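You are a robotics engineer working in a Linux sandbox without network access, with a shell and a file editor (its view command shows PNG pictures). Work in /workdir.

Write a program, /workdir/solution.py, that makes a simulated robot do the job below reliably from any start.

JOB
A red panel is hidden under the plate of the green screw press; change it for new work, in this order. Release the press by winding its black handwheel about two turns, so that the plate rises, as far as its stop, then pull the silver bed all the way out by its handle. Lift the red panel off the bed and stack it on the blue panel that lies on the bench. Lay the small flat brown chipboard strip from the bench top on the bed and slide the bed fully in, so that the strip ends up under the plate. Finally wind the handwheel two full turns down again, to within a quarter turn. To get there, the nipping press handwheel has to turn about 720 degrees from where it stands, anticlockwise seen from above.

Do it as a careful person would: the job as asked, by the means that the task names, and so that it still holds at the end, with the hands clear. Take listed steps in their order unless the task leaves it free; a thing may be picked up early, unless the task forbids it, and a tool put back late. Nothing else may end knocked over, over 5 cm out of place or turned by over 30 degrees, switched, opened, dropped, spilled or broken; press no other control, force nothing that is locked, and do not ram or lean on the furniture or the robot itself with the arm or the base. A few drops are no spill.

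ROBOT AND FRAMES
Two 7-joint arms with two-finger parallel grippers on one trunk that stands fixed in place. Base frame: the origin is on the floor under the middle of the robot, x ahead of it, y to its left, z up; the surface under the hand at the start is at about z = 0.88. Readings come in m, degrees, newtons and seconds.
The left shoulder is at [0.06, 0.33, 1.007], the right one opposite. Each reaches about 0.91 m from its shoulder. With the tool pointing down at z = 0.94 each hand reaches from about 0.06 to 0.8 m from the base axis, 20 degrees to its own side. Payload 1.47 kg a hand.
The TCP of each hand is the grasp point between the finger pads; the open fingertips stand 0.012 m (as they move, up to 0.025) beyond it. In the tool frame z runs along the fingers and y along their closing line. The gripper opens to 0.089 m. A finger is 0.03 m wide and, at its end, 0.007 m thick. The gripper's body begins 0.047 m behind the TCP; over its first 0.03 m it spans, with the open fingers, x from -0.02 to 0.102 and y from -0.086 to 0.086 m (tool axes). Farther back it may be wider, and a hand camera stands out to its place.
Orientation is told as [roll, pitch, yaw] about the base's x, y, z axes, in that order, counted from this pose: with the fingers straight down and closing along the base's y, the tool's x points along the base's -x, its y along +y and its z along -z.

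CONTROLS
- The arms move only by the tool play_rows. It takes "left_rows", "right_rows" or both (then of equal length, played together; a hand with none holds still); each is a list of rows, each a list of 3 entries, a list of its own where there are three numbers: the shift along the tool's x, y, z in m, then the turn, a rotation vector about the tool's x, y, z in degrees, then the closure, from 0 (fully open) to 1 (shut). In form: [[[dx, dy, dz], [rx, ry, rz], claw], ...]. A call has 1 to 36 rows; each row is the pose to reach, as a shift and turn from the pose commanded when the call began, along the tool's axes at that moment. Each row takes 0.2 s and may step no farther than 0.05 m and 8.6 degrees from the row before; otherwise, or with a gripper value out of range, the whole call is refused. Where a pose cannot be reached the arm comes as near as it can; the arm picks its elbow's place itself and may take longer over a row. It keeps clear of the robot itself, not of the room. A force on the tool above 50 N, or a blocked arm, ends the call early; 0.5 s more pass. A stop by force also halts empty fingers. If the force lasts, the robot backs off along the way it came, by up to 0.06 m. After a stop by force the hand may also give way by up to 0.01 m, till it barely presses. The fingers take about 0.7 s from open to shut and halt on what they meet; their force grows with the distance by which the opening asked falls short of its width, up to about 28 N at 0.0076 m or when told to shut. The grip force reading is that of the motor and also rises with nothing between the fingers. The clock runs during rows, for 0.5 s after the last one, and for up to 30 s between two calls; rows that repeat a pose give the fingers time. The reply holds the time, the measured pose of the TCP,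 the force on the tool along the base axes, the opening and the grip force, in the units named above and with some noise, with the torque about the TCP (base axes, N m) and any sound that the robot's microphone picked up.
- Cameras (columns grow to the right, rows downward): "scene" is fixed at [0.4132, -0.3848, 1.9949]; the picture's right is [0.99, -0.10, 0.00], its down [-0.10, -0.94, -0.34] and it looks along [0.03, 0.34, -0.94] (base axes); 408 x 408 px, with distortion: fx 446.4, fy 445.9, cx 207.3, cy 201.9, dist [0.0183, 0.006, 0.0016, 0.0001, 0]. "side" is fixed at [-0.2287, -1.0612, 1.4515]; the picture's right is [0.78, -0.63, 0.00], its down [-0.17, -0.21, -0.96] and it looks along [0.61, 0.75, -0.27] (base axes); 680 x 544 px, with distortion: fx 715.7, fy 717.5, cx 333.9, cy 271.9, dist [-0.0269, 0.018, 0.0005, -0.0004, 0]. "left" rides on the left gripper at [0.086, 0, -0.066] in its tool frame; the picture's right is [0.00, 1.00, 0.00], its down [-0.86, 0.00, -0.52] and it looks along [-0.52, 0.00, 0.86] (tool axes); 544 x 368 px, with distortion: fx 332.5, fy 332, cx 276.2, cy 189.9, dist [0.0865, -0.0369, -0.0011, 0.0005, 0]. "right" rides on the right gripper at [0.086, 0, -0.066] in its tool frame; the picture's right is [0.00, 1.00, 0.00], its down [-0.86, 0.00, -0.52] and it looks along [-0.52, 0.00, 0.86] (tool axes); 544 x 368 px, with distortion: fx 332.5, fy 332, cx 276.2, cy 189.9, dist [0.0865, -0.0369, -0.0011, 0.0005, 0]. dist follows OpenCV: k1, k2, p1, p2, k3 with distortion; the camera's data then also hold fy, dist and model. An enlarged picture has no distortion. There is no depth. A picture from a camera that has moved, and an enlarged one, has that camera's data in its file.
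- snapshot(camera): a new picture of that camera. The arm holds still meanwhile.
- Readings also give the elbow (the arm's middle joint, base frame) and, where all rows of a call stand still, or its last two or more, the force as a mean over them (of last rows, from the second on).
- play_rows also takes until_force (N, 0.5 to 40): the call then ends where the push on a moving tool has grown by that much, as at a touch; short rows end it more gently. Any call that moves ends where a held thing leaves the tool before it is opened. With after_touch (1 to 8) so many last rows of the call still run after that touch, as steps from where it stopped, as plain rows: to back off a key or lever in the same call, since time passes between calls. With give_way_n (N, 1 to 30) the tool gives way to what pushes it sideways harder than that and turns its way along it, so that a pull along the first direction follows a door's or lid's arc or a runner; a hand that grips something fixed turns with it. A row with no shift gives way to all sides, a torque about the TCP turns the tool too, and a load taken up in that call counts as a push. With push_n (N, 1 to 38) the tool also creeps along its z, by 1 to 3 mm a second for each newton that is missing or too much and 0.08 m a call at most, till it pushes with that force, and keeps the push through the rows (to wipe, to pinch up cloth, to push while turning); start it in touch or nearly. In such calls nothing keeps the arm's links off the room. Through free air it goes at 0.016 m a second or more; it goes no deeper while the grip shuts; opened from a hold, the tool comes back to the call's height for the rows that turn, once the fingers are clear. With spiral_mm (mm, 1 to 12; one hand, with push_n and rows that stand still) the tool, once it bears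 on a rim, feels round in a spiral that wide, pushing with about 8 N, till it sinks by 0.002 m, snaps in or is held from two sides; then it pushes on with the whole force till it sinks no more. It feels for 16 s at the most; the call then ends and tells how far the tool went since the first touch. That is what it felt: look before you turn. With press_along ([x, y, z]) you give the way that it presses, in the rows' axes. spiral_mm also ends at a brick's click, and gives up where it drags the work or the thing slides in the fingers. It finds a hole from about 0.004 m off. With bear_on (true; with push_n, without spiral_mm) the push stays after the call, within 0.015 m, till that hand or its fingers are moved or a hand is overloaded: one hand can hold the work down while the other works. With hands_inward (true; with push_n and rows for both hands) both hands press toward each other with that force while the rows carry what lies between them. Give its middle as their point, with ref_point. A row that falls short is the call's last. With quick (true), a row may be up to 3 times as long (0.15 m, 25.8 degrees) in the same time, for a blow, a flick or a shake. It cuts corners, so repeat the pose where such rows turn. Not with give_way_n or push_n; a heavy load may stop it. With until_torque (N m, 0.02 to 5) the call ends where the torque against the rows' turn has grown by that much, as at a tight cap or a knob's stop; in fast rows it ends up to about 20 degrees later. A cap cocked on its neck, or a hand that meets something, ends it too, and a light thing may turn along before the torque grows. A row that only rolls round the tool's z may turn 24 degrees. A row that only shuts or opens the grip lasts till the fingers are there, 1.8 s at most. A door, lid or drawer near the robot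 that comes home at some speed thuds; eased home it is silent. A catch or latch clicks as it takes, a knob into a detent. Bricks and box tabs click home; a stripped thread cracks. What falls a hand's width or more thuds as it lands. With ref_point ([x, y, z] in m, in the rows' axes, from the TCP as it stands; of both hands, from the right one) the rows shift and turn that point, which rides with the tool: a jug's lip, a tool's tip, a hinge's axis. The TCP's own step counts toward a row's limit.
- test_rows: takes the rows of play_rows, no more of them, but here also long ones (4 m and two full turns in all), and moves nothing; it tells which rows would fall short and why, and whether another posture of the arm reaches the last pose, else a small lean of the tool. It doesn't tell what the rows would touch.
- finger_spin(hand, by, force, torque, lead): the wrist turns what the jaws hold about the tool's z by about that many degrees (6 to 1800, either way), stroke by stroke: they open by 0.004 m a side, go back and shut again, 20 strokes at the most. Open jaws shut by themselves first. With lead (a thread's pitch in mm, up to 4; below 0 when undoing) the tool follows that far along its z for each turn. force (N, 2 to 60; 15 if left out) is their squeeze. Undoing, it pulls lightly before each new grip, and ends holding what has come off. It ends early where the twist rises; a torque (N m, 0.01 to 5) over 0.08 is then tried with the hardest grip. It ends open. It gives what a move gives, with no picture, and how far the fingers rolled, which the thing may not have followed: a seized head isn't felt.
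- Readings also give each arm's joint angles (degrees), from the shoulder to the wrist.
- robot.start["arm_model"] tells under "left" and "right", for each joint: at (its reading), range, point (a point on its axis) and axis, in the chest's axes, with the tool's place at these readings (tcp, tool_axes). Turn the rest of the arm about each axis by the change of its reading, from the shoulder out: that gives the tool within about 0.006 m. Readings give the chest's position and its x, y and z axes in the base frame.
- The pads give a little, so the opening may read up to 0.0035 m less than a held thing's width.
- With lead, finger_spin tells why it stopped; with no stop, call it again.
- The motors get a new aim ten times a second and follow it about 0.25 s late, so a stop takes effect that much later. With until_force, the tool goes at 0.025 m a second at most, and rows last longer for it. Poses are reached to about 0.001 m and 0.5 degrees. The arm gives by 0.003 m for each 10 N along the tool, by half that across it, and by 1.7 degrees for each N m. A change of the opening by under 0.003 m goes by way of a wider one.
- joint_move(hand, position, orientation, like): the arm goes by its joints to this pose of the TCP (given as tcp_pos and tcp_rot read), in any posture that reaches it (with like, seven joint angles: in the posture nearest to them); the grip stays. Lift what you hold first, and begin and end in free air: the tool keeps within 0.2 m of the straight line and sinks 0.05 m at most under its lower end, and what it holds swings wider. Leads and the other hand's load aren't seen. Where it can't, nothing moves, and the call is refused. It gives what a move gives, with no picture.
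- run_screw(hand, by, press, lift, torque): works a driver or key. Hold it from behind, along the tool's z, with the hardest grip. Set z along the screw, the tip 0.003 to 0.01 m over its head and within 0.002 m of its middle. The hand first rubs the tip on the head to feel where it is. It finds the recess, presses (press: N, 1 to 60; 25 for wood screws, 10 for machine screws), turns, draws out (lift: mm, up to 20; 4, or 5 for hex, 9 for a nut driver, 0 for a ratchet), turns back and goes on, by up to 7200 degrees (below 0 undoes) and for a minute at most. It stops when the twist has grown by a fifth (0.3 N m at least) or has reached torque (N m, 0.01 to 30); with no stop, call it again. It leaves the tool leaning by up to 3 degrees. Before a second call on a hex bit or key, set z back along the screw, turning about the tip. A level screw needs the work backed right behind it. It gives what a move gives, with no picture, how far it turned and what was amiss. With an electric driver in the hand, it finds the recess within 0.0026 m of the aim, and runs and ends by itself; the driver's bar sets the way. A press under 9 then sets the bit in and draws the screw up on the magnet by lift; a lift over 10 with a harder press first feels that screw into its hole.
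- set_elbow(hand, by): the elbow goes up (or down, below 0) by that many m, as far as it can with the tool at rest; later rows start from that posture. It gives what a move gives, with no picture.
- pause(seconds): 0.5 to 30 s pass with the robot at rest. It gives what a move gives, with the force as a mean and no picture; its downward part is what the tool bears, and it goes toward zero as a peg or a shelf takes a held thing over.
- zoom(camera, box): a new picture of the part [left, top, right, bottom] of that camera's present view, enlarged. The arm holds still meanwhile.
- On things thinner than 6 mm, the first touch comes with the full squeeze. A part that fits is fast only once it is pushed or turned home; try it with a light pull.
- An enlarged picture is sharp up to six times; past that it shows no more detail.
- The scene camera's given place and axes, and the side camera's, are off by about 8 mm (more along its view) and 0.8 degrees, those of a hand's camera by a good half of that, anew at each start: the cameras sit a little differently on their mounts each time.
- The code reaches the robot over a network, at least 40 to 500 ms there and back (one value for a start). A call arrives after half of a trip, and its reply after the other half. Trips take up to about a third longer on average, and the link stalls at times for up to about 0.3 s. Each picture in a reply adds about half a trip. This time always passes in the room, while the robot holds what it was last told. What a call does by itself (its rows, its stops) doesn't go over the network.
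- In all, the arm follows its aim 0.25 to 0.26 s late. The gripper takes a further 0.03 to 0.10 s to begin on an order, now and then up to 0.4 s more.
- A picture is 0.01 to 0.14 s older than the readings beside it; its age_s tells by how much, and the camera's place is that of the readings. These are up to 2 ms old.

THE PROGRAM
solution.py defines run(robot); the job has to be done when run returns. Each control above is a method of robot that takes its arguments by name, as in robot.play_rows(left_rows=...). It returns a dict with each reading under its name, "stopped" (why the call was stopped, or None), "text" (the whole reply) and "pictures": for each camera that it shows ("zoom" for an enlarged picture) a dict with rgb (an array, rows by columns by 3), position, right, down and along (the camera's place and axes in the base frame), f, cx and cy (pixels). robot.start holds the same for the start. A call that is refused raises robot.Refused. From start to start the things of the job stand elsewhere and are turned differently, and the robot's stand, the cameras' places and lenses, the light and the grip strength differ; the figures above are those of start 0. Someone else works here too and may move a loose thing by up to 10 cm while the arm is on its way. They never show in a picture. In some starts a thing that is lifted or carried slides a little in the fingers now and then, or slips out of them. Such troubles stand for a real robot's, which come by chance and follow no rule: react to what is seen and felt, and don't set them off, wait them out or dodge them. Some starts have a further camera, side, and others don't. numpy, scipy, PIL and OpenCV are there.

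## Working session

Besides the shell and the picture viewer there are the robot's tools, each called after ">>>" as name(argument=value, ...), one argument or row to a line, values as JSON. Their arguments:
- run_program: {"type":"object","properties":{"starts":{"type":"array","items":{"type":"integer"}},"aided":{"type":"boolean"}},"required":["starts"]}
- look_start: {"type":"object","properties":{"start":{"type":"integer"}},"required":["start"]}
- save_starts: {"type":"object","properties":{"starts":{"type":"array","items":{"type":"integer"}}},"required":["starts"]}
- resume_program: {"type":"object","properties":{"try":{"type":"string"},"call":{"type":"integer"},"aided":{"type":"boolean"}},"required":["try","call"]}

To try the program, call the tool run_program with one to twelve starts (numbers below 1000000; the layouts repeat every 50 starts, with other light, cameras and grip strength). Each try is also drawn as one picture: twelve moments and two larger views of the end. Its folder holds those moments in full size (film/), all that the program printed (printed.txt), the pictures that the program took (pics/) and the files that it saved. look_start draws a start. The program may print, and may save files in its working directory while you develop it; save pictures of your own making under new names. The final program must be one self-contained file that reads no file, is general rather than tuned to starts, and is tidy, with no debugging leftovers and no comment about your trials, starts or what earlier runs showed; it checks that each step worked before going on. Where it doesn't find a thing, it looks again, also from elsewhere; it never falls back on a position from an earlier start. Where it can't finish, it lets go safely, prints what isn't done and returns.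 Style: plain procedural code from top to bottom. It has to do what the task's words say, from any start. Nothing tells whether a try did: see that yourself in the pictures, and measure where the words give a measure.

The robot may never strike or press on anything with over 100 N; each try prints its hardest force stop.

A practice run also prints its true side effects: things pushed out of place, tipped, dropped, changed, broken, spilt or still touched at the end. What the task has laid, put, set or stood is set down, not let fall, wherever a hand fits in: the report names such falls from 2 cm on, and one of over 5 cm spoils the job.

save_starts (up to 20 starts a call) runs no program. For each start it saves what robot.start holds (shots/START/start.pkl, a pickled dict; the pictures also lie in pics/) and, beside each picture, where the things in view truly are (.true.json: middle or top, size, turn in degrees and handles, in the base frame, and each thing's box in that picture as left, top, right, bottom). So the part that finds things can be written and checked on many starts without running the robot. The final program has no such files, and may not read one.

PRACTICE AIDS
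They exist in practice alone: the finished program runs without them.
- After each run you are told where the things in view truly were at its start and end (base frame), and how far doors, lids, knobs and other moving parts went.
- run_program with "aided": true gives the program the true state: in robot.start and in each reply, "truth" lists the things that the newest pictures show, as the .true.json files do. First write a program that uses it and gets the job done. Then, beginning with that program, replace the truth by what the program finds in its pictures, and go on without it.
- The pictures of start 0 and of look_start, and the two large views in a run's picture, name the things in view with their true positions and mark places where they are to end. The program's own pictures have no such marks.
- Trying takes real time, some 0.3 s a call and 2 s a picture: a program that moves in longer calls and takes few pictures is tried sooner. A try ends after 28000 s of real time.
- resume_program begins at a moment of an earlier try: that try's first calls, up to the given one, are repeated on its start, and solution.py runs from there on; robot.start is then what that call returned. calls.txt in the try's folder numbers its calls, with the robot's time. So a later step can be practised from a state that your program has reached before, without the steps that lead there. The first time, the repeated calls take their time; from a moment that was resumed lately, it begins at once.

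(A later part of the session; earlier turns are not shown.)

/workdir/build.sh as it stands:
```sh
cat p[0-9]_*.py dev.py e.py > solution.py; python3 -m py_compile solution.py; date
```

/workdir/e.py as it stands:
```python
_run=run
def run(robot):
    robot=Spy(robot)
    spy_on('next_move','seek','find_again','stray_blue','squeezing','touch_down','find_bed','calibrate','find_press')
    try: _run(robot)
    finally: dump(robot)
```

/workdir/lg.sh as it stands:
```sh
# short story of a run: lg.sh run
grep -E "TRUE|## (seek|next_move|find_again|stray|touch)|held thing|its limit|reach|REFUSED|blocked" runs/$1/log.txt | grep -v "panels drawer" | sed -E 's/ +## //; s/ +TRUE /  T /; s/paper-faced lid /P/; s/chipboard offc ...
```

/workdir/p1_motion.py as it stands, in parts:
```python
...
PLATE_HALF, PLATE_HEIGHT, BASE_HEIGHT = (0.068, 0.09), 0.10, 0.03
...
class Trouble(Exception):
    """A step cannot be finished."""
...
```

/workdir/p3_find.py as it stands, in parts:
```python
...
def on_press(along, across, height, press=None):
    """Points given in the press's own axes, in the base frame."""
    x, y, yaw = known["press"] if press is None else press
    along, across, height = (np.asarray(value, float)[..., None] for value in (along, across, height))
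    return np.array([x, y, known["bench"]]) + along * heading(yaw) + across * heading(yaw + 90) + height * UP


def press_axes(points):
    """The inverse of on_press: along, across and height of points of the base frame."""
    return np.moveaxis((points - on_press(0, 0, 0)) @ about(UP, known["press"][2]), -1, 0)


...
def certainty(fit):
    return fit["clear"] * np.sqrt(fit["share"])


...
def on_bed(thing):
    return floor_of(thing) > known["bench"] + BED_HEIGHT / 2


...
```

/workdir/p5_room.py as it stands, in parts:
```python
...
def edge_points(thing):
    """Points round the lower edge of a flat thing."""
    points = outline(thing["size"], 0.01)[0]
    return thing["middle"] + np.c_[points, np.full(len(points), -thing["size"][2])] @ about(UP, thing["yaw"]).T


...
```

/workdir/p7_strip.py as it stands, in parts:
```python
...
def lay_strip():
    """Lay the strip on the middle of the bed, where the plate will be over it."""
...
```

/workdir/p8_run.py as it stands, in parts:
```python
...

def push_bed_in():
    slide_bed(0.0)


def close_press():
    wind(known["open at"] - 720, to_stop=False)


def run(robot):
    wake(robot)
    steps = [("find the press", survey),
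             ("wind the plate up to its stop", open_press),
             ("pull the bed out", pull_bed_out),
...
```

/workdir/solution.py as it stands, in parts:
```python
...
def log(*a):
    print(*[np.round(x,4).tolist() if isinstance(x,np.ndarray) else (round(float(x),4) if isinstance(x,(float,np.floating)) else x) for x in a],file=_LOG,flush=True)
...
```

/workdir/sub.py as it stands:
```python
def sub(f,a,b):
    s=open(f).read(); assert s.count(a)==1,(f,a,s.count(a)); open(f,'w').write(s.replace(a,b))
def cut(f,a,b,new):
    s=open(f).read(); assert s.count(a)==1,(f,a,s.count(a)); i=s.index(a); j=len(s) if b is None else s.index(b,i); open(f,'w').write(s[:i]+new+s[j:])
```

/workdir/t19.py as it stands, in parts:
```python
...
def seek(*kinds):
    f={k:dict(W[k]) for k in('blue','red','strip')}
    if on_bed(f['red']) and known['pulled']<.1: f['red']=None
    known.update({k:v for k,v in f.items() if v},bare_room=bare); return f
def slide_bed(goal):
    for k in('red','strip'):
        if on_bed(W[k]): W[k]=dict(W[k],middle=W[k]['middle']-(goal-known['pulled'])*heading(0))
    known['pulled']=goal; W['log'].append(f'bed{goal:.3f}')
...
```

>>> run_program(
  starts=[22,13,8,2,75,50],
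  aided=true,
)

```text
start 22: the program ran to its end; ended at 589 s after 263 calls; force stops 0; side effects: none; picture: runs/020_start22/film.png
truly, at the start (base frame, m): nipping press handwheel middle [0.733, -0.03, 1.146], turned to 719.6 degrees (shut 0.0, open 1080.0); nipping press bed middle [0.707, -0.03, 0.917], slid to 0.0 (shut 0.0, open 0.15); paper-faced lid panel middle [0.745, -0.03, 0.927], turned -90.0 degrees; paper-faced lid panel middle [0.495, -0.194, 0.885], turned 154.0 degrees; chipboard offcut middle [0.36, 0.053, 0.882], turned -180.0 degrees
truly, at the end (base frame, m): nipping press handwheel middle [0.733, -0.031, 1.146], turned to 718.2 degrees (shut 0.0, open 1080.0); nipping press bed middle [0.707, -0.03, 0.917], slid to 0.0 (shut 0.0, open 0.15); paper-faced lid panel middle [0.495, -0.193, 0.895], turned 154.0 degrees; paper-faced lid panel middle [0.495, -0.194, 0.885], turned 154.0 degrees; chipboard offcut middle [0.746, -0.03, 0.925], turned 179.0 degrees; foil press switch middle [0.683, 0.335, 1.108], turned to -8.0 degrees (shut -8.0, open 8.0); foil press dial middle [0.678, 0.412, 1.108], turned to -60.0 degrees (shut -60.0, open 60.0); foil press lever middle [0.78, 0.283, 1.26], turned to -0.0 degrees (shut 0.0, open 60.0); paper-faced lid panel middle [0.572, 0.19, 0.885], turned 0.0 degrees; hot foil head middle [0.745, 0.374, 1.008], slid to -0.0 (shut 0.0, open 0.04); sanding block middle [0.62, -0.47, 0.895], turned 0.0 degrees; foil press bed middle [0.707, 0.38, 0.917], slid to 0.0 (shut 0.0, open 0.15); paste brush middle [0.68, -0.385, 0.888], turned 0.0 degrees
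truly, parts that move: nipping press handwheel turns from 0 (shut) to 1080 (open) degrees: 719.6 at the start, -0 to 719.6 on the way, 718.2 at the end; nipping press bed slides from 0 (shut) to 150 (open) mm: 0 at the start, 0 to 150 on the way, 0 at the end; foil press switch turns from -8 (shut) to 8 (open) degrees: -8 at the start, -8 to -8 on the way, -8 at the end; foil press dial turns from -60 (shut) to 60 (open) degrees: -60 at the start, -60 to -60 on the way, -60 at the end; foil press lever turns from 0 (shut) to 60 (open) degrees: -0 at the start, -0 to -0 on the way, -0 at the end; hot foil head slides from 0 (shut) to 40 (open) mm: -0 at the start, -0 to -0 on the way, -0 at the end; foil press bed slides from 0 (shut) to 150 (open) mm: 0 at the start, 0 to 0 on the way, 0 at the end; nipping press platen slides from 0 (shut) to 27 (open) mm: 18 at the start, 0 to 18 on the way, 18 at the end
The job is done.

start 13: the program ran to its end; ended at 645 s after 263 calls; force stops 0; side effects: none; picture: runs/020_start13/film.png
truly, at the start (base frame, m): nipping press handwheel middle [0.783, 0.02, 1.146], turned to 719.6 degrees (shut 0.0, open 1080.0); nipping press bed middle [0.757, 0.02, 0.917], slid to 0.0 (shut 0.0, open 0.15); paper-faced lid panel middle [0.795, 0.02, 0.927], turned -90.0 degrees; paper-faced lid panel middle [0.509, 0.046, 0.885], turned 75.0 degrees; chipboard offcut middle [0.404, 0.377, 0.882], turned -136.0 degrees
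truly, at the end (base frame, m): nipping press handwheel middle [0.783, 0.02, 1.146], turned to 718.6 degrees (shut 0.0, open 1080.0); nipping press bed middle [0.757, 0.02, 0.917], slid to -0.0 (shut 0.0, open 0.15); paper-faced lid panel middle [0.528, 0.109, 0.895], turned -104.0 degrees; paper-faced lid panel middle [0.528, 0.109, 0.885], turned 75.0 degrees; chipboard offcut middle [0.796, 0.021, 0.925], turned -180.0 degrees; foil press switch middle [0.733, 0.385, 1.108], turned to -8.0 degrees (shut -8.0, open 8.0); foil press dial middle [0.728, 0.462, 1.108], turned to -60.0 degrees (shut -60.0, open 60.0); foil press lever middle [0.83, 0.333, 1.26], turned to -0.0 degrees (shut 0.0, open 60.0); sanding block middle [0.67, -0.42, 0.895], turned 0.0 degrees; hot foil head middle [0.795, 0.424, 1.008], slid to -0.0 (shut 0.0, open 0.04)
truly, parts that move: nipping press handwheel turns from 0 (shut) to 1080 (open) degrees: 719.6 at the start, -0 to 719.6 on the way, 718.6 at the end; nipping press bed slides from 0 (shut) to 150 (open) mm: 0 at the start, 0 to 150 on the way, -0 at the end; foil press switch turns from -8 (shut) to 8 (open) degrees: -8 at the start, -8 to -8 on the way, -8 at the end; foil press dial turns from -60 (shut) to 60 (open) degrees: -60 at the start, -60 to -60 on the way, -60 at the end; foil press lever turns from 0 (shut) to 60 (open) degrees: -0 at the start, -0 to -0 on the way, -0 at the end; hot foil head slides from 0 (shut) to 40 (open) mm: -0 at the start, -0 to -0 on the way, -0 at the end; panels drawer slides from 0 (shut) to 340 (open) mm: 0 at the start, 0 to 0 on the way, 0 at the end; nipping press platen slides from 0 (shut) to 27 (open) mm: 18 at the start, 0 to 18 on the way, 18 at the end
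The job is done.

start 8: the program ran to its end; ended at 539 s after 221 calls; force stops 0; side effects: none; picture: runs/020_start8/film.png
truly, at the start (base frame, m): nipping press handwheel middle [0.733, 0.02, 1.146], turned to 719.6 degrees (shut 0.0, open 1080.0); nipping press bed middle [0.707, 0.02, 0.917], slid to 0.0 (shut 0.0, open 0.15); paper-faced lid panel middle [0.407, -0.358, 0.885], turned 136.0 degrees; chipboard offcut middle [0.567, 0.075, 0.882], turned 24.0 degrees; nipping press bed plate top [0.745, 0.02, 0.922], turned -90.0 degrees; foil press dial middle [0.678, 0.462, 1.108], turned to -60.0 degrees (shut -60.0, open 60.0)
truly, at the end (base frame, m): nipping press handwheel middle [0.733, 0.02, 1.146], turned to 719.2 degrees (shut 0.0, open 1080.0); nipping press bed middle [0.707, 0.02, 0.917], slid to 0.0 (shut 0.0, open 0.15); paper-faced lid panel middle [0.407, -0.357, 0.895], turned -44.0 degrees; paper-faced lid panel middle [0.407, -0.358, 0.885], turned 136.0 degrees; chipboard offcut middle [0.746, 0.018, 0.925], turned 0.0 degrees; foil press switch middle [0.683, 0.385, 1.108], turned to -8.0 degrees (shut -8.0, open 8.0); foil press dial middle [0.678, 0.462, 1.108], turned to -60.0 degrees (shut -60.0, open 60.0); foil press lever middle [0.78, 0.333, 1.26], turned to -0.0 degrees (shut 0.0, open 60.0); sanding block middle [0.62, -0.42, 0.895], turned 0.0 degrees; hot foil head middle [0.745, 0.424, 1.008], slid to -0.0 (shut 0.0, open 0.04); paste brush middle [0.68, -0.335, 0.888], turned 0.0 degrees; paper-faced lid panel middle [0.679, 0.24, 0.885], turned 0.0 degrees; foil press bed middle [0.707, 0.43, 0.917], slid to 0.0 (shut 0.0, open 0.15); empty tape core middle [0.595, -0.53, 0.889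], turned -90.0 degrees
truly, parts that move: nipping press handwheel turns from 0 (shut) to 1080 (open) degrees: 719.6 at the start, -0 to 719.6 on the way, 719.2 at the end; nipping press bed slides from 0 (shut) to 150 (open) mm: 0 at the start, 0 to 150 on the way, 0 at the end; foil press dial turns from -60 (shut) to 60 (open) degrees: -60 at the start, -60 to -60 on the way, -60 at the end; foil press switch turns from -8 (shut) to 8 (open) degrees: -8 at the start, -8 to -8 on the way, -8 at the end; foil press lever turns from 0 (shut) to 60 (open) degrees: -0 at the start, -0 to -0 on the way, -0 at the end; hot foil head slides from 0 (shut) to 40 (open) mm: -0 at the start, -0 to -0 on the way, -0 at the end; foil press bed slides from 0 (shut) to 150 (open) mm: 0 at the start, 0 to 0 on the way, 0 at the end; nipping press platen slides from 0 (shut) to 27 (open) mm: 18 at the start, 0 to 18 on the way, 18 at the end
The job is done.

start 2: the program ran to its end; ended at 550 s after 233 calls; force stops 0; side effects: none; picture: runs/020_start2/film.png
truly, at the start (base frame, m): nipping press handwheel middle [0.783, 0.02, 1.146], turned to 719.6 degrees (shut 0.0, open 1080.0); nipping press bed middle [0.757, 0.02, 0.917], slid to 0.0 (shut 0.0, open 0.15); paper-faced lid panel middle [0.795, 0.02, 0.927], turned -90.0 degrees; paper-faced lid panel middle [0.505, -0.296, 0.885], turned 177.0 degrees; chipboard offcut middle [0.457, 0.036, 0.882], turned 54.0 degrees
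truly, at the end (base frame, m): nipping press handwheel middle [0.783, 0.019, 1.146], turned to 718.3 degrees (shut 0.0, open 1080.0); nipping press bed middle [0.757, 0.02, 0.917], slid to -0.0 (shut 0.0, open 0.15); paper-faced lid panel middle [0.509, -0.299, 0.895], turned 176.0 degrees; paper-faced lid panel middle [0.505, -0.296, 0.885], turned 177.0 degrees; chipboard offcut middle [0.796, 0.021, 0.925], turned 0.0 degrees; foil press switch middle [0.733, 0.385, 1.108], turned to -8.0 degrees (shut -8.0, open 8.0); foil press dial middle [0.728, 0.462, 1.108], turned to -60.0 degrees (shut -60.0, open 60.0); paper-faced lid panel middle [0.65, 0.24, 0.885], turned 0.0 degrees; foil press lever middle [0.83, 0.333, 1.26], turned to -0.0 degrees (shut 0.0, open 60.0); sanding block middle [0.67, -0.42, 0.895], turned 0.0 degrees; hot foil head middle [0.795, 0.424, 1.008], slid to -0.0 (shut 0.0, open 0.04)
truly, parts that move: nipping press handwheel turns from 0 (shut) to 1080 (open) degrees: 719.6 at the start, -0 to 719.6 on the way, 718.3 at the end; nipping press bed slides from 0 (shut) to 150 (open) mm: 0 at the start, 0 to 150 on the way, -0 at the end; foil press switch turns from -8 (shut) to 8 (open) degrees: -8 at the start, -8 to -8 on the way, -8 at the end; foil press dial turns from -60 (shut) to 60 (open) degrees: -60 at the start, -60 to -60 on the way, -60 at the end; foil press lever turns from 0 (shut) to 60 (open) degrees: -0 at the start, -0 to -0 on the way, -0 at the end; hot foil head slides from 0 (shut) to 40 (open) mm: -0 at the start, -0 to -0 on the way, -0 at the end; panels drawer slides from 0 (shut) to 340 (open) mm: 0 at the start, 0 to 0 on the way, 0 at the end; nipping press platen slides from 0 (shut) to 27 (open) mm: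 18 at the start, 0 to 18 on the way, 18 at the end
The job is done.

start 75: the program ran to its end; ended at 462 s after 204 calls; force stops 0; side effects: none; picture: runs/020_start75/film.png
truly, at the start (base frame, m): nipping press handwheel middle [0.783, 0.02, 1.146], turned to 719.6 degrees (shut 0.0, open 1080.0); nipping press bed middle [0.757, 0.02, 0.917], slid to 0.0 (shut 0.0, open 0.15); paper-faced lid panel middle [0.549, -0.171, 0.885], turned -173.0 degrees; chipboard offcut middle [0.564, 0.288, 0.882], turned 67.0 degrees
truly, at the end (base frame, m): nipping press handwheel middle [0.783, 0.019, 1.146], turned to 715.6 degrees (shut 0.0, open 1080.0); nipping press bed middle [0.757, 0.02, 0.917], slid to -0.0 (shut 0.0, open 0.15); paper-faced lid panel middle [0.551, -0.171, 0.895], turned -173.0 degrees; paper-faced lid panel middle [0.549, -0.171, 0.885], turned -173.0 degrees; chipboard offcut middle [0.795, 0.02, 0.925], turned 0.0 degrees; foil press switch middle [0.733, 0.385, 1.108], turned to -8.0 degrees (shut -8.0, open 8.0); foil press dial middle [0.728, 0.462, 1.108], turned to -60.0 degrees (shut -60.0, open 60.0); foil press lever middle [0.83, 0.333, 1.26], turned to -0.0 degrees (shut 0.0, open 60.0); sanding block middle [0.67, -0.42, 0.895], turned 0.0 degrees; hot foil head middle [0.795, 0.424, 1.008], slid to -0.0 (shut 0.0, open 0.04)
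truly, parts that move: nipping press handwheel turns from 0 (shut) to 1080 (open) degrees: 719.6 at the start, -0 to 719.6 on the way, 715.6 at the end; nipping press bed slides from 0 (shut) to 150 (open) mm: 0 at the start, 0 to 150 on the way, -0 at the end; foil press switch turns from -8 (shut) to 8 (open) degrees: -8 at the start, -8 to -8 on the way, -8 at the end; foil press dial turns from -60 (shut) to 60 (open) degrees: -60 at the start, -60 to -60 on the way, -60 at the end; foil press lever turns from 0 (shut) to 60 (open) degrees: -0 at the start, -0 to -0 on the way, -0 at the end; hot foil head slides from 0 (shut) to 40 (open) mm: -0 at the start, -0 to -0 on the way, -0 at the end; panels drawer slides from 0 (shut) to 340 (open) mm: 0 at the start, 0 to 0 on the way, 0 at the end; nipping press platen slides from 0 (shut) to 27 (open) mm: 18 at the start, 0 to 18 on the way, 17.9 at the end
The job is done.

start 50: the program ran to its end; ended at 489 s after 222 calls; force stops 0; side effects: none; picture: runs/020_start50/film.png
truly, at the start (base frame, m): nipping press handwheel middle [0.783, 0.02, 1.146], turned to 719.6 degrees (shut 0.0, open 1080.0); nipping press bed middle [0.757, 0.02, 0.917], slid to 0.0 (shut 0.0, open 0.15); paper-faced lid panel middle [0.795, 0.02, 0.927], turned -90.0 degrees; paper-faced lid panel middle [0.372, -0.268, 0.885], turned -29.0 degrees; chipboard offcut middle [0.561, 0.107, 0.882], turned 32.0 degrees
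truly, at the end (base frame, m): nipping press handwheel middle [0.783, 0.019, 1.146], turned to 717.3 degrees (shut 0.0, open 1080.0); nipping press bed middle [0.757, 0.02, 0.917], slid to 0.0 (shut 0.0, open 0.15); paper-faced lid panel middle [0.372, -0.268, 0.895], turned 151.0 degrees; paper-faced lid panel middle [0.372, -0.268, 0.885], turned -29.0 degrees; chipboard offcut middle [0.796, 0.019, 0.925], turned 0.0 degrees; foil press switch middle [0.733, 0.385, 1.108], turned to -8.0 degrees (shut -8.0, open 8.0); foil press dial middle [0.728, 0.462, 1.108], turned to -60.0 degrees (shut -60.0, open 60.0); foil press lever middle [0.83, 0.333, 1.26], turned to -0.0 degrees (shut 0.0, open 60.0); sanding block middle [0.67, -0.42, 0.895], turned 0.0 degrees; hot foil head middle [0.795, 0.424, 1.008], slid to -0.0 (shut 0.0, open 0.04)
truly, parts that move: nipping press handwheel turns from 0 (shut) to 1080 (open) degrees: 719.6 at the start, -0 to 719.6 on the way, 717.3 at the end; nipping press bed slides from 0 (shut) to 150 (open) mm: 0 at the start, 0 to 150 on the way, 0 at the end; foil press switch turns from -8 (shut) to 8 (open) degrees: -8 at the start, -8 to -8 on the way, -8 at the end; foil press dial turns from -60 (shut) to 60 (open) degrees: -60 at the start, -60 to -60 on the way, -60 at the end; foil press lever turns from 0 (shut) to 60 (open) degrees: -0 at the start, -0 to -0 on the way, -0 at the end; hot foil head slides from 0 (shut) to 40 (open) mm: -0 at the start, -0 to -0 on the way, -0 at the end; panels drawer slides from 0 (shut) to 340 (open) mm: 0 at the start, 0 to 0 on the way, 0 at the end; nipping press platen slides from 0 (shut) to 27 (open) mm: 18 at the start, 0 to 18 on the way, 17.9 at the end
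The job is done.
```

```bash
cd /workdir && cp solution.py v/good_020.py
cat > sum.py <<'E'
# anomalies of a batch: sum.py 020
import sys,glob,re,collections
for f in sorted(glob.glob(f'/workdir/runs/{sys.argv[1]}_*/log.txt')):
    L=open(f).read().split('\n'); c=collections.Counter(); who=''
    for l in L:
        m=re.match(r'(\d+) t=(\S+) (\S+)',l)
        if m:
            who=m.group(3)
            for k,n in(('carry_panel>settle','carry'),('hover>look','hover'),('read_bed>look','bedlook'),('read_wheel>look','wheel'),('seek>settle','seek'),('straighten>repose','straighten')):
                if k in who: c[n]+=1
        if 'REFUSED' in l: c['REFUSED']+=1
        if l.startswith('    >'):
            w=who.split('>')[-1]
            if 'held thing' in l: c['left@'+w]+=1
            elif 'leant' in l: c['LEANT@'+w]+=1
            elif 'reach' in l: c['REACH@'+w]+=1
            elif 'blocked' in l: c['BLOCKED@'+w]+=1
            elif 'its limit' in l: c['LIMIT@'+w]+=1
            elif 'thud' in l: c['thud@'+w]+=1
            elif 'by as much as was asked' not in l: c['?'+l[6:40]+'@'+w]+=1
    print(f.split('/')[-2],' '.join(f'{k}:{v}' for k,v in c.items()))
E
python3 sum.py 020; sh lg.sh 020_start22 | grep -v "held thing\|stray" | cut -c1-150 | head -50;  sh lg.sh 020_start13 | grep -v "held thing\|stray" | cut -c1-150 | head -14; wc -l v/mc.txt;  grep '!' v/mc.txt | cut -c1-220
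```

```text
020_start13 straighten:2 wheel:27 left@wind:5 seek:16 bedlook:8 carry:2 hover:1
020_start2 straighten:1 wheel:29 left@wind:7 seek:8 hover:2 bedlook:4 carry:2 thud@slide_bed:1
020_start22 straighten:3 wheel:27 left@wind:5 seek:10 bedlook:8 carry:2 hover:3 left@carry_strip:1
020_start50 straighten:1 wheel:27 left@wind:4 seek:8 hover:2 bedlook:4 carry:2
020_start75 straighten:1 wheel:27 seek:7 bedlook:4 carry:2 hover:1 left@wind:3
020_start8 straighten:4 wheel:28 left@wind:4 seek:8 hover:3 bedlook:4 carry:1
  T P [0.495, -0.194, 0.885] 154.0 0
  T S [0.36, 0.053, 0.882] -180.0 0
  T P [0.572, 0.19, 0.885] 0.0 0
seek 11.2s -> {blue={[0.495,-0.193,0.889] -25 c0.998 s1.000} red=None strip={[0.360,0.053,0.883] -89 c0.997 s0.625}}
seek 9.2s -> {blue={[0.495,-0.193,0.889] -25 c0.999 s1.000} red=None strip={[0.360,0.053,0.883] -89 c0.998 s0.667}}
  T P [0.595, -0.03, 0.927] -90.0 0
seek 10.8s -> {blue={[0.494,-0.193,0.889] -25 c0.998 s0.896} red={[0.594,-0.029,0.931] -89 c0.999 s0.627} strip={[0.36,0.053,0.883] 89 c1.000 s0.646}}
next_move 1.1s -> {hold={span=0.160 left=20 right=20} goal={[0.381,0.221,0.889] yaw=45 c0.999 s0.627}}
find_again 0.4s -> {[0.594,-0.030,0.931] 90 c1.000 s0.940}
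  T P [0.381, 0.221, 0.885] -135.0 0
seek 5.9s -> {blue={[0.494,-0.193,0.889] -25 c0.998 s0.896} red={[0.381,0.221,0.889] 44 c1.000 s1.000} strip={[0.36,0.052,0.883] -89 c0.999 s0.729}}
next_move 0.4s -> 0.044
seek 5.8s -> {blue={[0.495,-0.193,0.889] -25 c0.998 s1.000} red={[0.381,0.222,0.889] 44 c1.000 s1.000} strip={[0.360,0.053,0.883] -89 c1.000 s0.667}}
next_move 0.3s -> {hold={span=0.110 left=20 right=20} goal={[0.495,-0.193,0.899] -25 c0.998 s1.000}}
find_again 0.2s -> {[0.381,0.221,0.889] 44 c1.000 s0.687}
  T P [0.495, -0.193, 0.895] 154.0 0
seek 8.6s -> {blue=None red={[0.495,-0.192,0.899] -26 c1.000 s1.000} strip={[0.360,0.053,0.883] -89 c0.999 s0.708}}
seek 10.9s -> {blue=None red={[0.494,-0.192,0.899] -26 c1.000 s0.881} strip={[0.36,0.053,0.883] 89 c0.994 s0.625}}
find_again 0.3s -> {[0.360,0.053,0.883] 89 c0.986 s1.000}
touch_down 0.0s -> -0.001
  T S [0.359, 0.052, 0.882] -174.0 0
seek 8.0s -> {blue=None red={[0.494,-0.192,0.899] -26 c1.000 s0.881} strip={[0.359,0.052,0.883] -83 c0.997 s0.646}}
find_again 0.3s -> {[0.359,0.052,0.883] -83 c0.985 s1.000}
touch_down 0.0s -> -0.001
  T S [0.559, 0.01, 0.925] 179.0 0
seek 6.1s -> {blue=None red={[0.494,-0.192,0.899] -26 c1.000 s0.881} strip={[0.558,0.011,0.925] 88 c0.996 s1.000}}
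find_again 0.2s -> {[0.559,0.011,0.925] 88 c1.000 s1.000}
touch_down 0.0s -> -0.000
touch_down 0.0s -> 0.003
  T S [0.596, -0.03, 0.925] 179.0 0
seek 7.2s -> {blue=None red={[0.494,-0.192,0.899] -26 c1.000 s0.881} strip={[0.596,-0.030,0.925] 88 c0.997 s1.000}}
  T P [0.509, 0.046, 0.885] 75.0 0
  T S [0.404, 0.377, 0.882] -136.0 0
seek 33.1s -> {blue={[0.509,0.045,0.890] 74 c0.994 s1.000} red=None strip={[0.405,0.376,0.884] -46 c0.493 s1.000}}
seek 25.6s -> {blue={[0.509,0.045,0.890] 74 c0.997 s1.000} red=None strip={[0.405,0.376,0.884] -45 c0.451 s1.000}}
  T P [0.645, 0.02, 0.927] -90.0 0
  T P [0.528, 0.109, 0.885] 75.0 0
seek 10.0s -> {blue={[0.528,0.107,0.890] 74 c0.955 s0.664} red={[0.645,0.019,0.932] -90 c1.000 s0.664} strip=None}
next_move 1.6s -> {hold={span=0.160 left=20 right=20} goal={[0.380,0.169,0.890] yaw=90 c1.000 s0.664}}
find_again 0.2s -> {[0.644,0.019,0.932] 89 c1.000 s0.925}
  T P [0.381, 0.17, 0.885] -90.0 0
seek 7.2s -> {blue={[0.528,0.107,0.890] 74 c0.951 s0.664} red={[0.382,0.169,0.890] 89 c1.000 s1.000} strip=None}
next_move 0.5s -> 0.044
seek 7.8s -> {blue={[0.528,0.107,0.890] 74 c0.836 s1.000} red={[0.382,0.169,0.890] 90 c1.000 s1.000} strip=None}
next_move 0.6s -> {hold={span=0.160 left=20 right=20} goal={[0.528,0.107,0.900] 74 c0.836 s1.000}}
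142 v/mc.txt
24 [ 0.745 -0.03 ] b(-0.32,-0.40,-30) s(-0.35,0.09,26) stripl(-0.26,0.38,26) bed0.150 red(-0.29,-0.22,-45) red(-0.32,-0.40,-15) stripl(-0.15,0.00,-90) !ASKEW15 10s
105 [0.745 0.07 ] b(-0.40,-0.29,-31) s(-0.31,0.21,-1) bed0.150 red(-0.40,-0.29,-46) stripl(-0.15,0.00,-90) !ASKEW15 108s
```

```bash
cd /workdir && for f in runs/01[6-9]_*/log.txt runs/020_*/log.txt; do awk -v f=$f '/carry_strip/ && /n=/ {last=$0; getline nx; if (nx ~ /held thing/) {match(last,/p=\[[^]]*\]/); s=substr(last,RSTART,RLENGTH); want=1}} /TRUE chipboard/ && want {print f, s, $0; want=0}' $f; done | sed 's/runs.//; s/.log.txt//; s/TRUE chipboard offcut//'; grep -h "held thing" runs/020_start22/log.txt | tail -1; grep -A3 -B3 "TRUE chipboard offcut .0.559" runs/020_start22/log.txt | head -0; grep "carry_strip\|TRUE chip" runs/020_start22/log.txt | cut -c1-150 | sed -n 12,26p
```

```text
    > stopped in row 6 (left hand): the held thing left the tool; the commanded pose is now the measured one
    TRUE chipboard offcut [0.359, 0.052, 0.882] -174.0 0
179 t=407.1 carry_strip>hover   | l n=15 p=[0.3602,0.0494,0.9942] F=[0.8,-0.2,-0.7] w=0.0444 g=0.1 q=[27,-12,14,125,3,67,-43] | r n=15 p=[0.419,-0.299
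180 t=408.3 lay_strip>carry_strip>hover>settle pause {'seconds': 0.5}
181 t=None lay_strip>carry_strip>hover>look snapshot {'camera': 'left'}
182 t=410.7 lay_strip>carry_strip   | l n=5 p=[0.3605,0.0538,0.9298] F=[-0.2,-0.7,0.2] w=0.0444 g=0.1 q=[27,-9,14,133,3,56,-43]
183 t=412.0 carry_strip>touch_down  {'until_force': 5} | l n=3 p=[0.3602,0.0547,0.9151] F=[-0.9,-0.2,-0.5] w=0.0444 g=0.0 q=[27,-8,14,134,2,53,-43]
184 t=414.6 carry_strip>touch_down  {'until_force': 3} | l n=11 p=[0.3606,0.0545,0.9035] F=[-0.3,-0.5,-0.3] w=0.0444 g=0.0 q=[27,-7,14,135,2,51,-42]
185 t=415.6 lay_strip>carry_strip   | l n=1 p=[0.3609,0.0544,0.9049] F=[1.0,0.1,-0.2] w=0.0444 g=0.0 q=[27,-7,14,135,2,51,-42]
186 t=416.9 lay_strip>carry_strip>set_opening   | l n=1 p=[0.3609,0.0544,0.9052] F=[-0.03,0.26,0.33] w=0.0303 g=28.0 q=[27,-7,14,135,2,51,-42]
187 t=418.5 lay_strip>carry_strip   | l n=4 p=[0.3612,0.0548,0.93] F=[-0.5,-0.9,-1.3] w=0.03 g=28.5 q=[27,-9,14,133,3,56,-43]
188 t=423.5 lay_strip>carry_strip   | l n=22 p=[0.5694,-0.002,0.9589] F=[0.7,-1.4,-0.3] w=0.0184 g=0.2 q=[26,24,9,87,-7,64,-52]
189 t=425.7 carry_strip>draw_back   | l n=7 p=[0.565,-0.0015,1.0107] F=[0.8,0.2,-0.6] w=0.0443 g=0.1 q=[26,22,10,81,-6,71,-52]
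    TRUE chipboard offcut [0.559, 0.01, 0.925] 179.0 0
194 t=440.8 carry_strip>hover   | l n=16 p=[0.5601,0.0099,1.0377] F=[-0.1,0.6,0.0] w=0.0442 g=0.1 q=[26,24,8,73,-3,82,-56] | r n=16 p=[0.4214,-0.3004,
195 t=442.0 lay_strip>carry_strip>hover>settle pause {'seconds': 0.5}
```

```bash
cd /workdir && cat > t20.py <<'E'
import glob,re
for f in sorted(glob.glob('/workdir/runs/0[12][0-9]_*/log.txt')):
    L=open(f).read().split('\n')
    for i,l in enumerate(L):
        m=re.search(r'carry_strip  .* n=(\d+) p=(\S+) F=\S+ w=(\S+) g=(\S+)',l)
        if m and float(m.group(3))<.025 and float(m.group(4))<5 or (m and 'held thing' in L[i+1]):
            nx=next((x for x in L[i:] if 'TRUE chipboard' in x),'')
            print(f.split('/')[-2],m.groups(),L[i+1][6:30] if L[i+1].startswith('    >') else '',nx[26:])
E
python3 t20.py
```

```text
017_start12 ('34', '[0.4479,0.1995,0.9394]', '0.018', '0.0') stopped in row 9 (left h [0.441, 0.216, 0.882] -53.0 0
017_start15 ('36', '[0.4557,0.0715,0.9593]', '0.0181', '0.0') stopped in row 25 (left  [0.451, 0.073, 0.925] 32.0 0
018_start18 ('30', '[0.5164,0.2238,0.9417]', '0.0181', '0.0') stopped in row 18 (left  [0.522, 0.231, 0.882] 6.0 0
018_start2 ('28', '[0.4975,0.2209,0.9396]', '0.0185', '0.0') stopped in row 16 (left  [0.497, 0.216, 0.882] 60.0 0
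018_start2 ('33', '[0.5215,0.1717,0.9386]', '0.0183', '0.0') stopped in row 14 (left  [0.526, 0.18, 0.882] 33.0 0
019_start21 ('28', '[0.6012,0.0632,0.9591]', '0.0179', '0.1') stopped in row 27 (left  [0.597, 0.076, 0.925] 0.0 0
020_start22 ('4', '[0.3617,0.0556,0.9303]', '0.0179', '0.1')  [0.359, 0.052, 0.882] -174.0 0
020_start22 ('22', '[0.5694,-0.002,0.9589]', '0.0184', '0.2') stopped in row 22 (left  [0.559, 0.01, 0.925] 179.0 0
```

```bash
cd /workdir && grep -l thud runs/01[6-9]_*/log.txt runs/020*/log.txt; for r in 020_start2 016_start0; do grep -B6 -A3 "thud" runs/$r/log.txt | cut -c1-200; done;  grep -B6 -A5 "push_bed_in>slide_bed  {'until_force': 14" runs/020_start8/log.txt | cut -c1-200
```

```text
runs/016_start0/log.txt
runs/017_start10/log.txt
runs/018_start18/log.txt
runs/018_start7/log.txt
runs/019_start13/log.txt
runs/019_start21/log.txt
runs/019_start23/log.txt
runs/019_start24/log.txt
runs/019_start25/log.txt
runs/020_start2/log.txt
  ## find_bed 0.3s -> 0.149
177 t=419.3 push_bed_in>slide_bed   | r n=3 p=[0.4552,0.0181,0.9606] F=[0.3,0.0,1.7] w=0.0319 g=0.0 q=[46,5,-2,114,-10,52,-40]
178 t=421.3 push_bed_in>slide_bed  {'until_force': 8} | r n=6 p=[0.455,0.0181,0.9301] F=[0.1,-0.8,0.9] w=0.0319 g=0.0 q=[46,7,-2,117,-11,47,-39]
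179 t=422.8 push_bed_in>slide_bed>set_opening   | r n=1 p=[0.4546,0.0182,0.9302] F=[-0.26,-0.52,-0.15] w=0.0095 g=25.0 q=[46,7,-2,117,-11,47,-39]
180 t=425.7 push_bed_in>slide_bed   | r n=10 p=[0.5927,0.0182,0.9303] F=[-4.9,-2.3,1.6] w=0.0095 g=24.5 q=[41,27,-7,89,-4,53,-53]
181 t=430.1 push_bed_in>slide_bed  {'until_force': 14} | r n=22 p=[0.6042,0.0183,0.9302] F=[-5.2,-3.0,0.3] w=0.0095 g=24.8 q=[40,29,-6,86,-4,55,-54]
    > heard: thud
    > stopped in row 17 (right hand): the force on the tool changed by as much as was asked; the commanded pose now lies on the row's line, as far along as the tool got
182 t=431.6 push_bed_in>slide_bed   | r n=2 p=[0.6043,0.0189,0.9716] F=[0.3,0.6,-0.9] w=0.0325 g=0.0 q=[39,27,-6,82,-4,60,-54]
183 t=433.0 slide_bed>read_bed   | r n=3 p=[0.5636,0.0186,1.0703] F=[-0.3,0.3,-0.6] w=0.0704 g=0.1 q=[41,19,-5,78,-5,73,-52]
  ## find_bed 0.3s -> 0.149
156 t=425.0 push_bed_in>slide_bed   | r n=3 p=[0.4513,0.018,0.96] F=[0.0,-0.7,0.6] w=0.0316 g=0.0 q=[22,5,22,114,-13,52,-37]
157 t=426.8 push_bed_in>slide_bed  {'until_force': 8} | r n=6 p=[0.4526,0.0191,0.9295] F=[0.3,0.9,-0.4] w=0.0316 g=0.1 q=[22,7,22,117,-15,48,-36]
158 t=428.1 push_bed_in>slide_bed>set_opening   | r n=1 p=[0.4542,0.0187,0.9303] F=[2.45,0.21,-0.19] w=0.0096 g=28.4 q=[22,7,22,117,-15,48,-36]
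159 t=430.7 push_bed_in>slide_bed   | r n=10 p=[0.5889,0.0186,0.9303] F=[-4.4,-0.4,1.1] w=0.0096 g=28.1 q=[20,27,18,89,-18,56,-44]
160 t=433.6 push_bed_in>slide_bed  {'until_force': 14} | r n=11 p=[0.6039,0.0189,0.9302] F=[-0.4,0.6,-0.6] w=0.0096 g=27.4 q=[20,30,17,86,-19,56,-45]
    > heard: thud
    > stopped in row 11 (right hand): the force on the tool changed by as much as was asked; the commanded pose now lies on the row's line, as far along as the tool got
161 t=435.6 push_bed_in>slide_bed   | r n=2 p=[0.6037,0.0176,0.968] F=[-0.6,0.0,-0.4] w=0.0322 g=0.0 q=[20,28,18,82,-18,62,-46]
162 t=437.6 slide_bed>read_bed   | r n=3 p=[0.5647,0.0182,1.0688] F=[0.9,0.9,0.0] w=0.0708 g=0.0 q=[21,20,20,77,-15,74,-47]
159 t=None push_bed_in>slide_bed>read_bed>look snapshot {'camera': 'right'}
  ## find_bed 0.4s -> 0.150
160 t=391.8 push_bed_in>slide_bed   | r n=3 p=[0.4023,0.0181,0.9605] F=[-0.2,-0.3,0.0] w=0.032 g=0.1 q=[35,-1,13,122,-10,52,-34]
161 t=394.0 push_bed_in>slide_bed  {'until_force': 8} | r n=6 p=[0.4029,0.0193,0.9317] F=[0.1,0.1,0.7] w=0.032 g=0.1 q=[35,0,13,124,-12,47,-33]
162 t=395.4 push_bed_in>slide_bed>set_opening   | r n=1 p=[0.4036,0.0196,0.9321] F=[2.44,0.06,0.09] w=0.0101 g=27.2 q=[35,0,13,124,-12,47,-33]
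163 t=398.3 push_bed_in>slide_bed   | r n=10 p=[0.5396,0.0197,0.932] F=[-4.4,-1.6,0.2] w=0.0094 g=27.8 q=[29,19,10,100,-13,51,-44]
164 t=403.3 push_bed_in>slide_bed  {'until_force': 14} | r n=22 p=[0.5535,0.0197,0.9319] F=[0.1,-2.3,2.2] w=0.0094 g=28.3 q=[29,21,9,98,-13,52,-45]
    > stopped in row 21 (right hand): the force on the tool changed by as much as was asked; the commanded pose now lies on the row's line, as far along as the tool got
165 t=404.8 push_bed_in>slide_bed   | r n=2 p=[0.5552,0.0194,0.9719] F=[0.9,0.6,0.5] w=0.0324 g=0.1 q=[28,19,10,94,-12,58,-46]
166 t=406.2 slide_bed>read_bed   | r n=3 p=[0.5137,0.0204,1.0714] F=[0.7,-0.3,0.1] w=0.0705 g=0.0 q=[30,11,12,88,-10,71,-45]
167 t=None push_bed_in>slide_bed>read_bed>look snapshot {'camera': 'right'}
  ## find_bed 0.4s -> -0.000
```

```bash
cd /workdir && cat > /tmp/ed.py <<'E'
from sub import *
sub('p8_run.py','''def push_bed_in():
    slide_bed(0.0)
''','''def push_bed_in():
    """Slide the bed home, and make sure that the strip has gone under the plate with it."""
    for _ in range(3):
        slide_bed(0.0)
        strip = seek()["strip"]
        if strip is None or certainty(strip) < 0.6 or np.linalg.norm(strip["middle"] - on_press(-0.1, 0, 0)) > 0.25:
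            return
        if on_bed(strip) and press_axes(edge_points(strip))[0].min() > -PLATE_HALF[0]:
            return
        lay_strip()
    raise Trouble("the strip does not go under the plate")
''')
E
python3 - <<'E'
import sys; sys.path.insert(0,'/workdir')
exec(open('/tmp/ed.py').read())
E
sh build.sh; wc -l v/mc.txt; grep '!' v/mc.txt | cut -c1-220
```

```text
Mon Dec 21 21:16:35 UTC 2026
142 v/mc.txt
24 [ 0.745 -0.03 ] b(-0.32,-0.40,-30) s(-0.35,0.09,26) stripl(-0.26,0.38,26) bed0.150 red(-0.29,-0.22,-45) red(-0.32,-0.40,-15) stripl(-0.15,0.00,-90) !ASKEW15 10s
105 [0.745 0.07 ] b(-0.40,-0.29,-31) s(-0.31,0.21,-1) bed0.150 red(-0.40,-0.29,-46) stripl(-0.15,0.00,-90) !ASKEW15 108s
```

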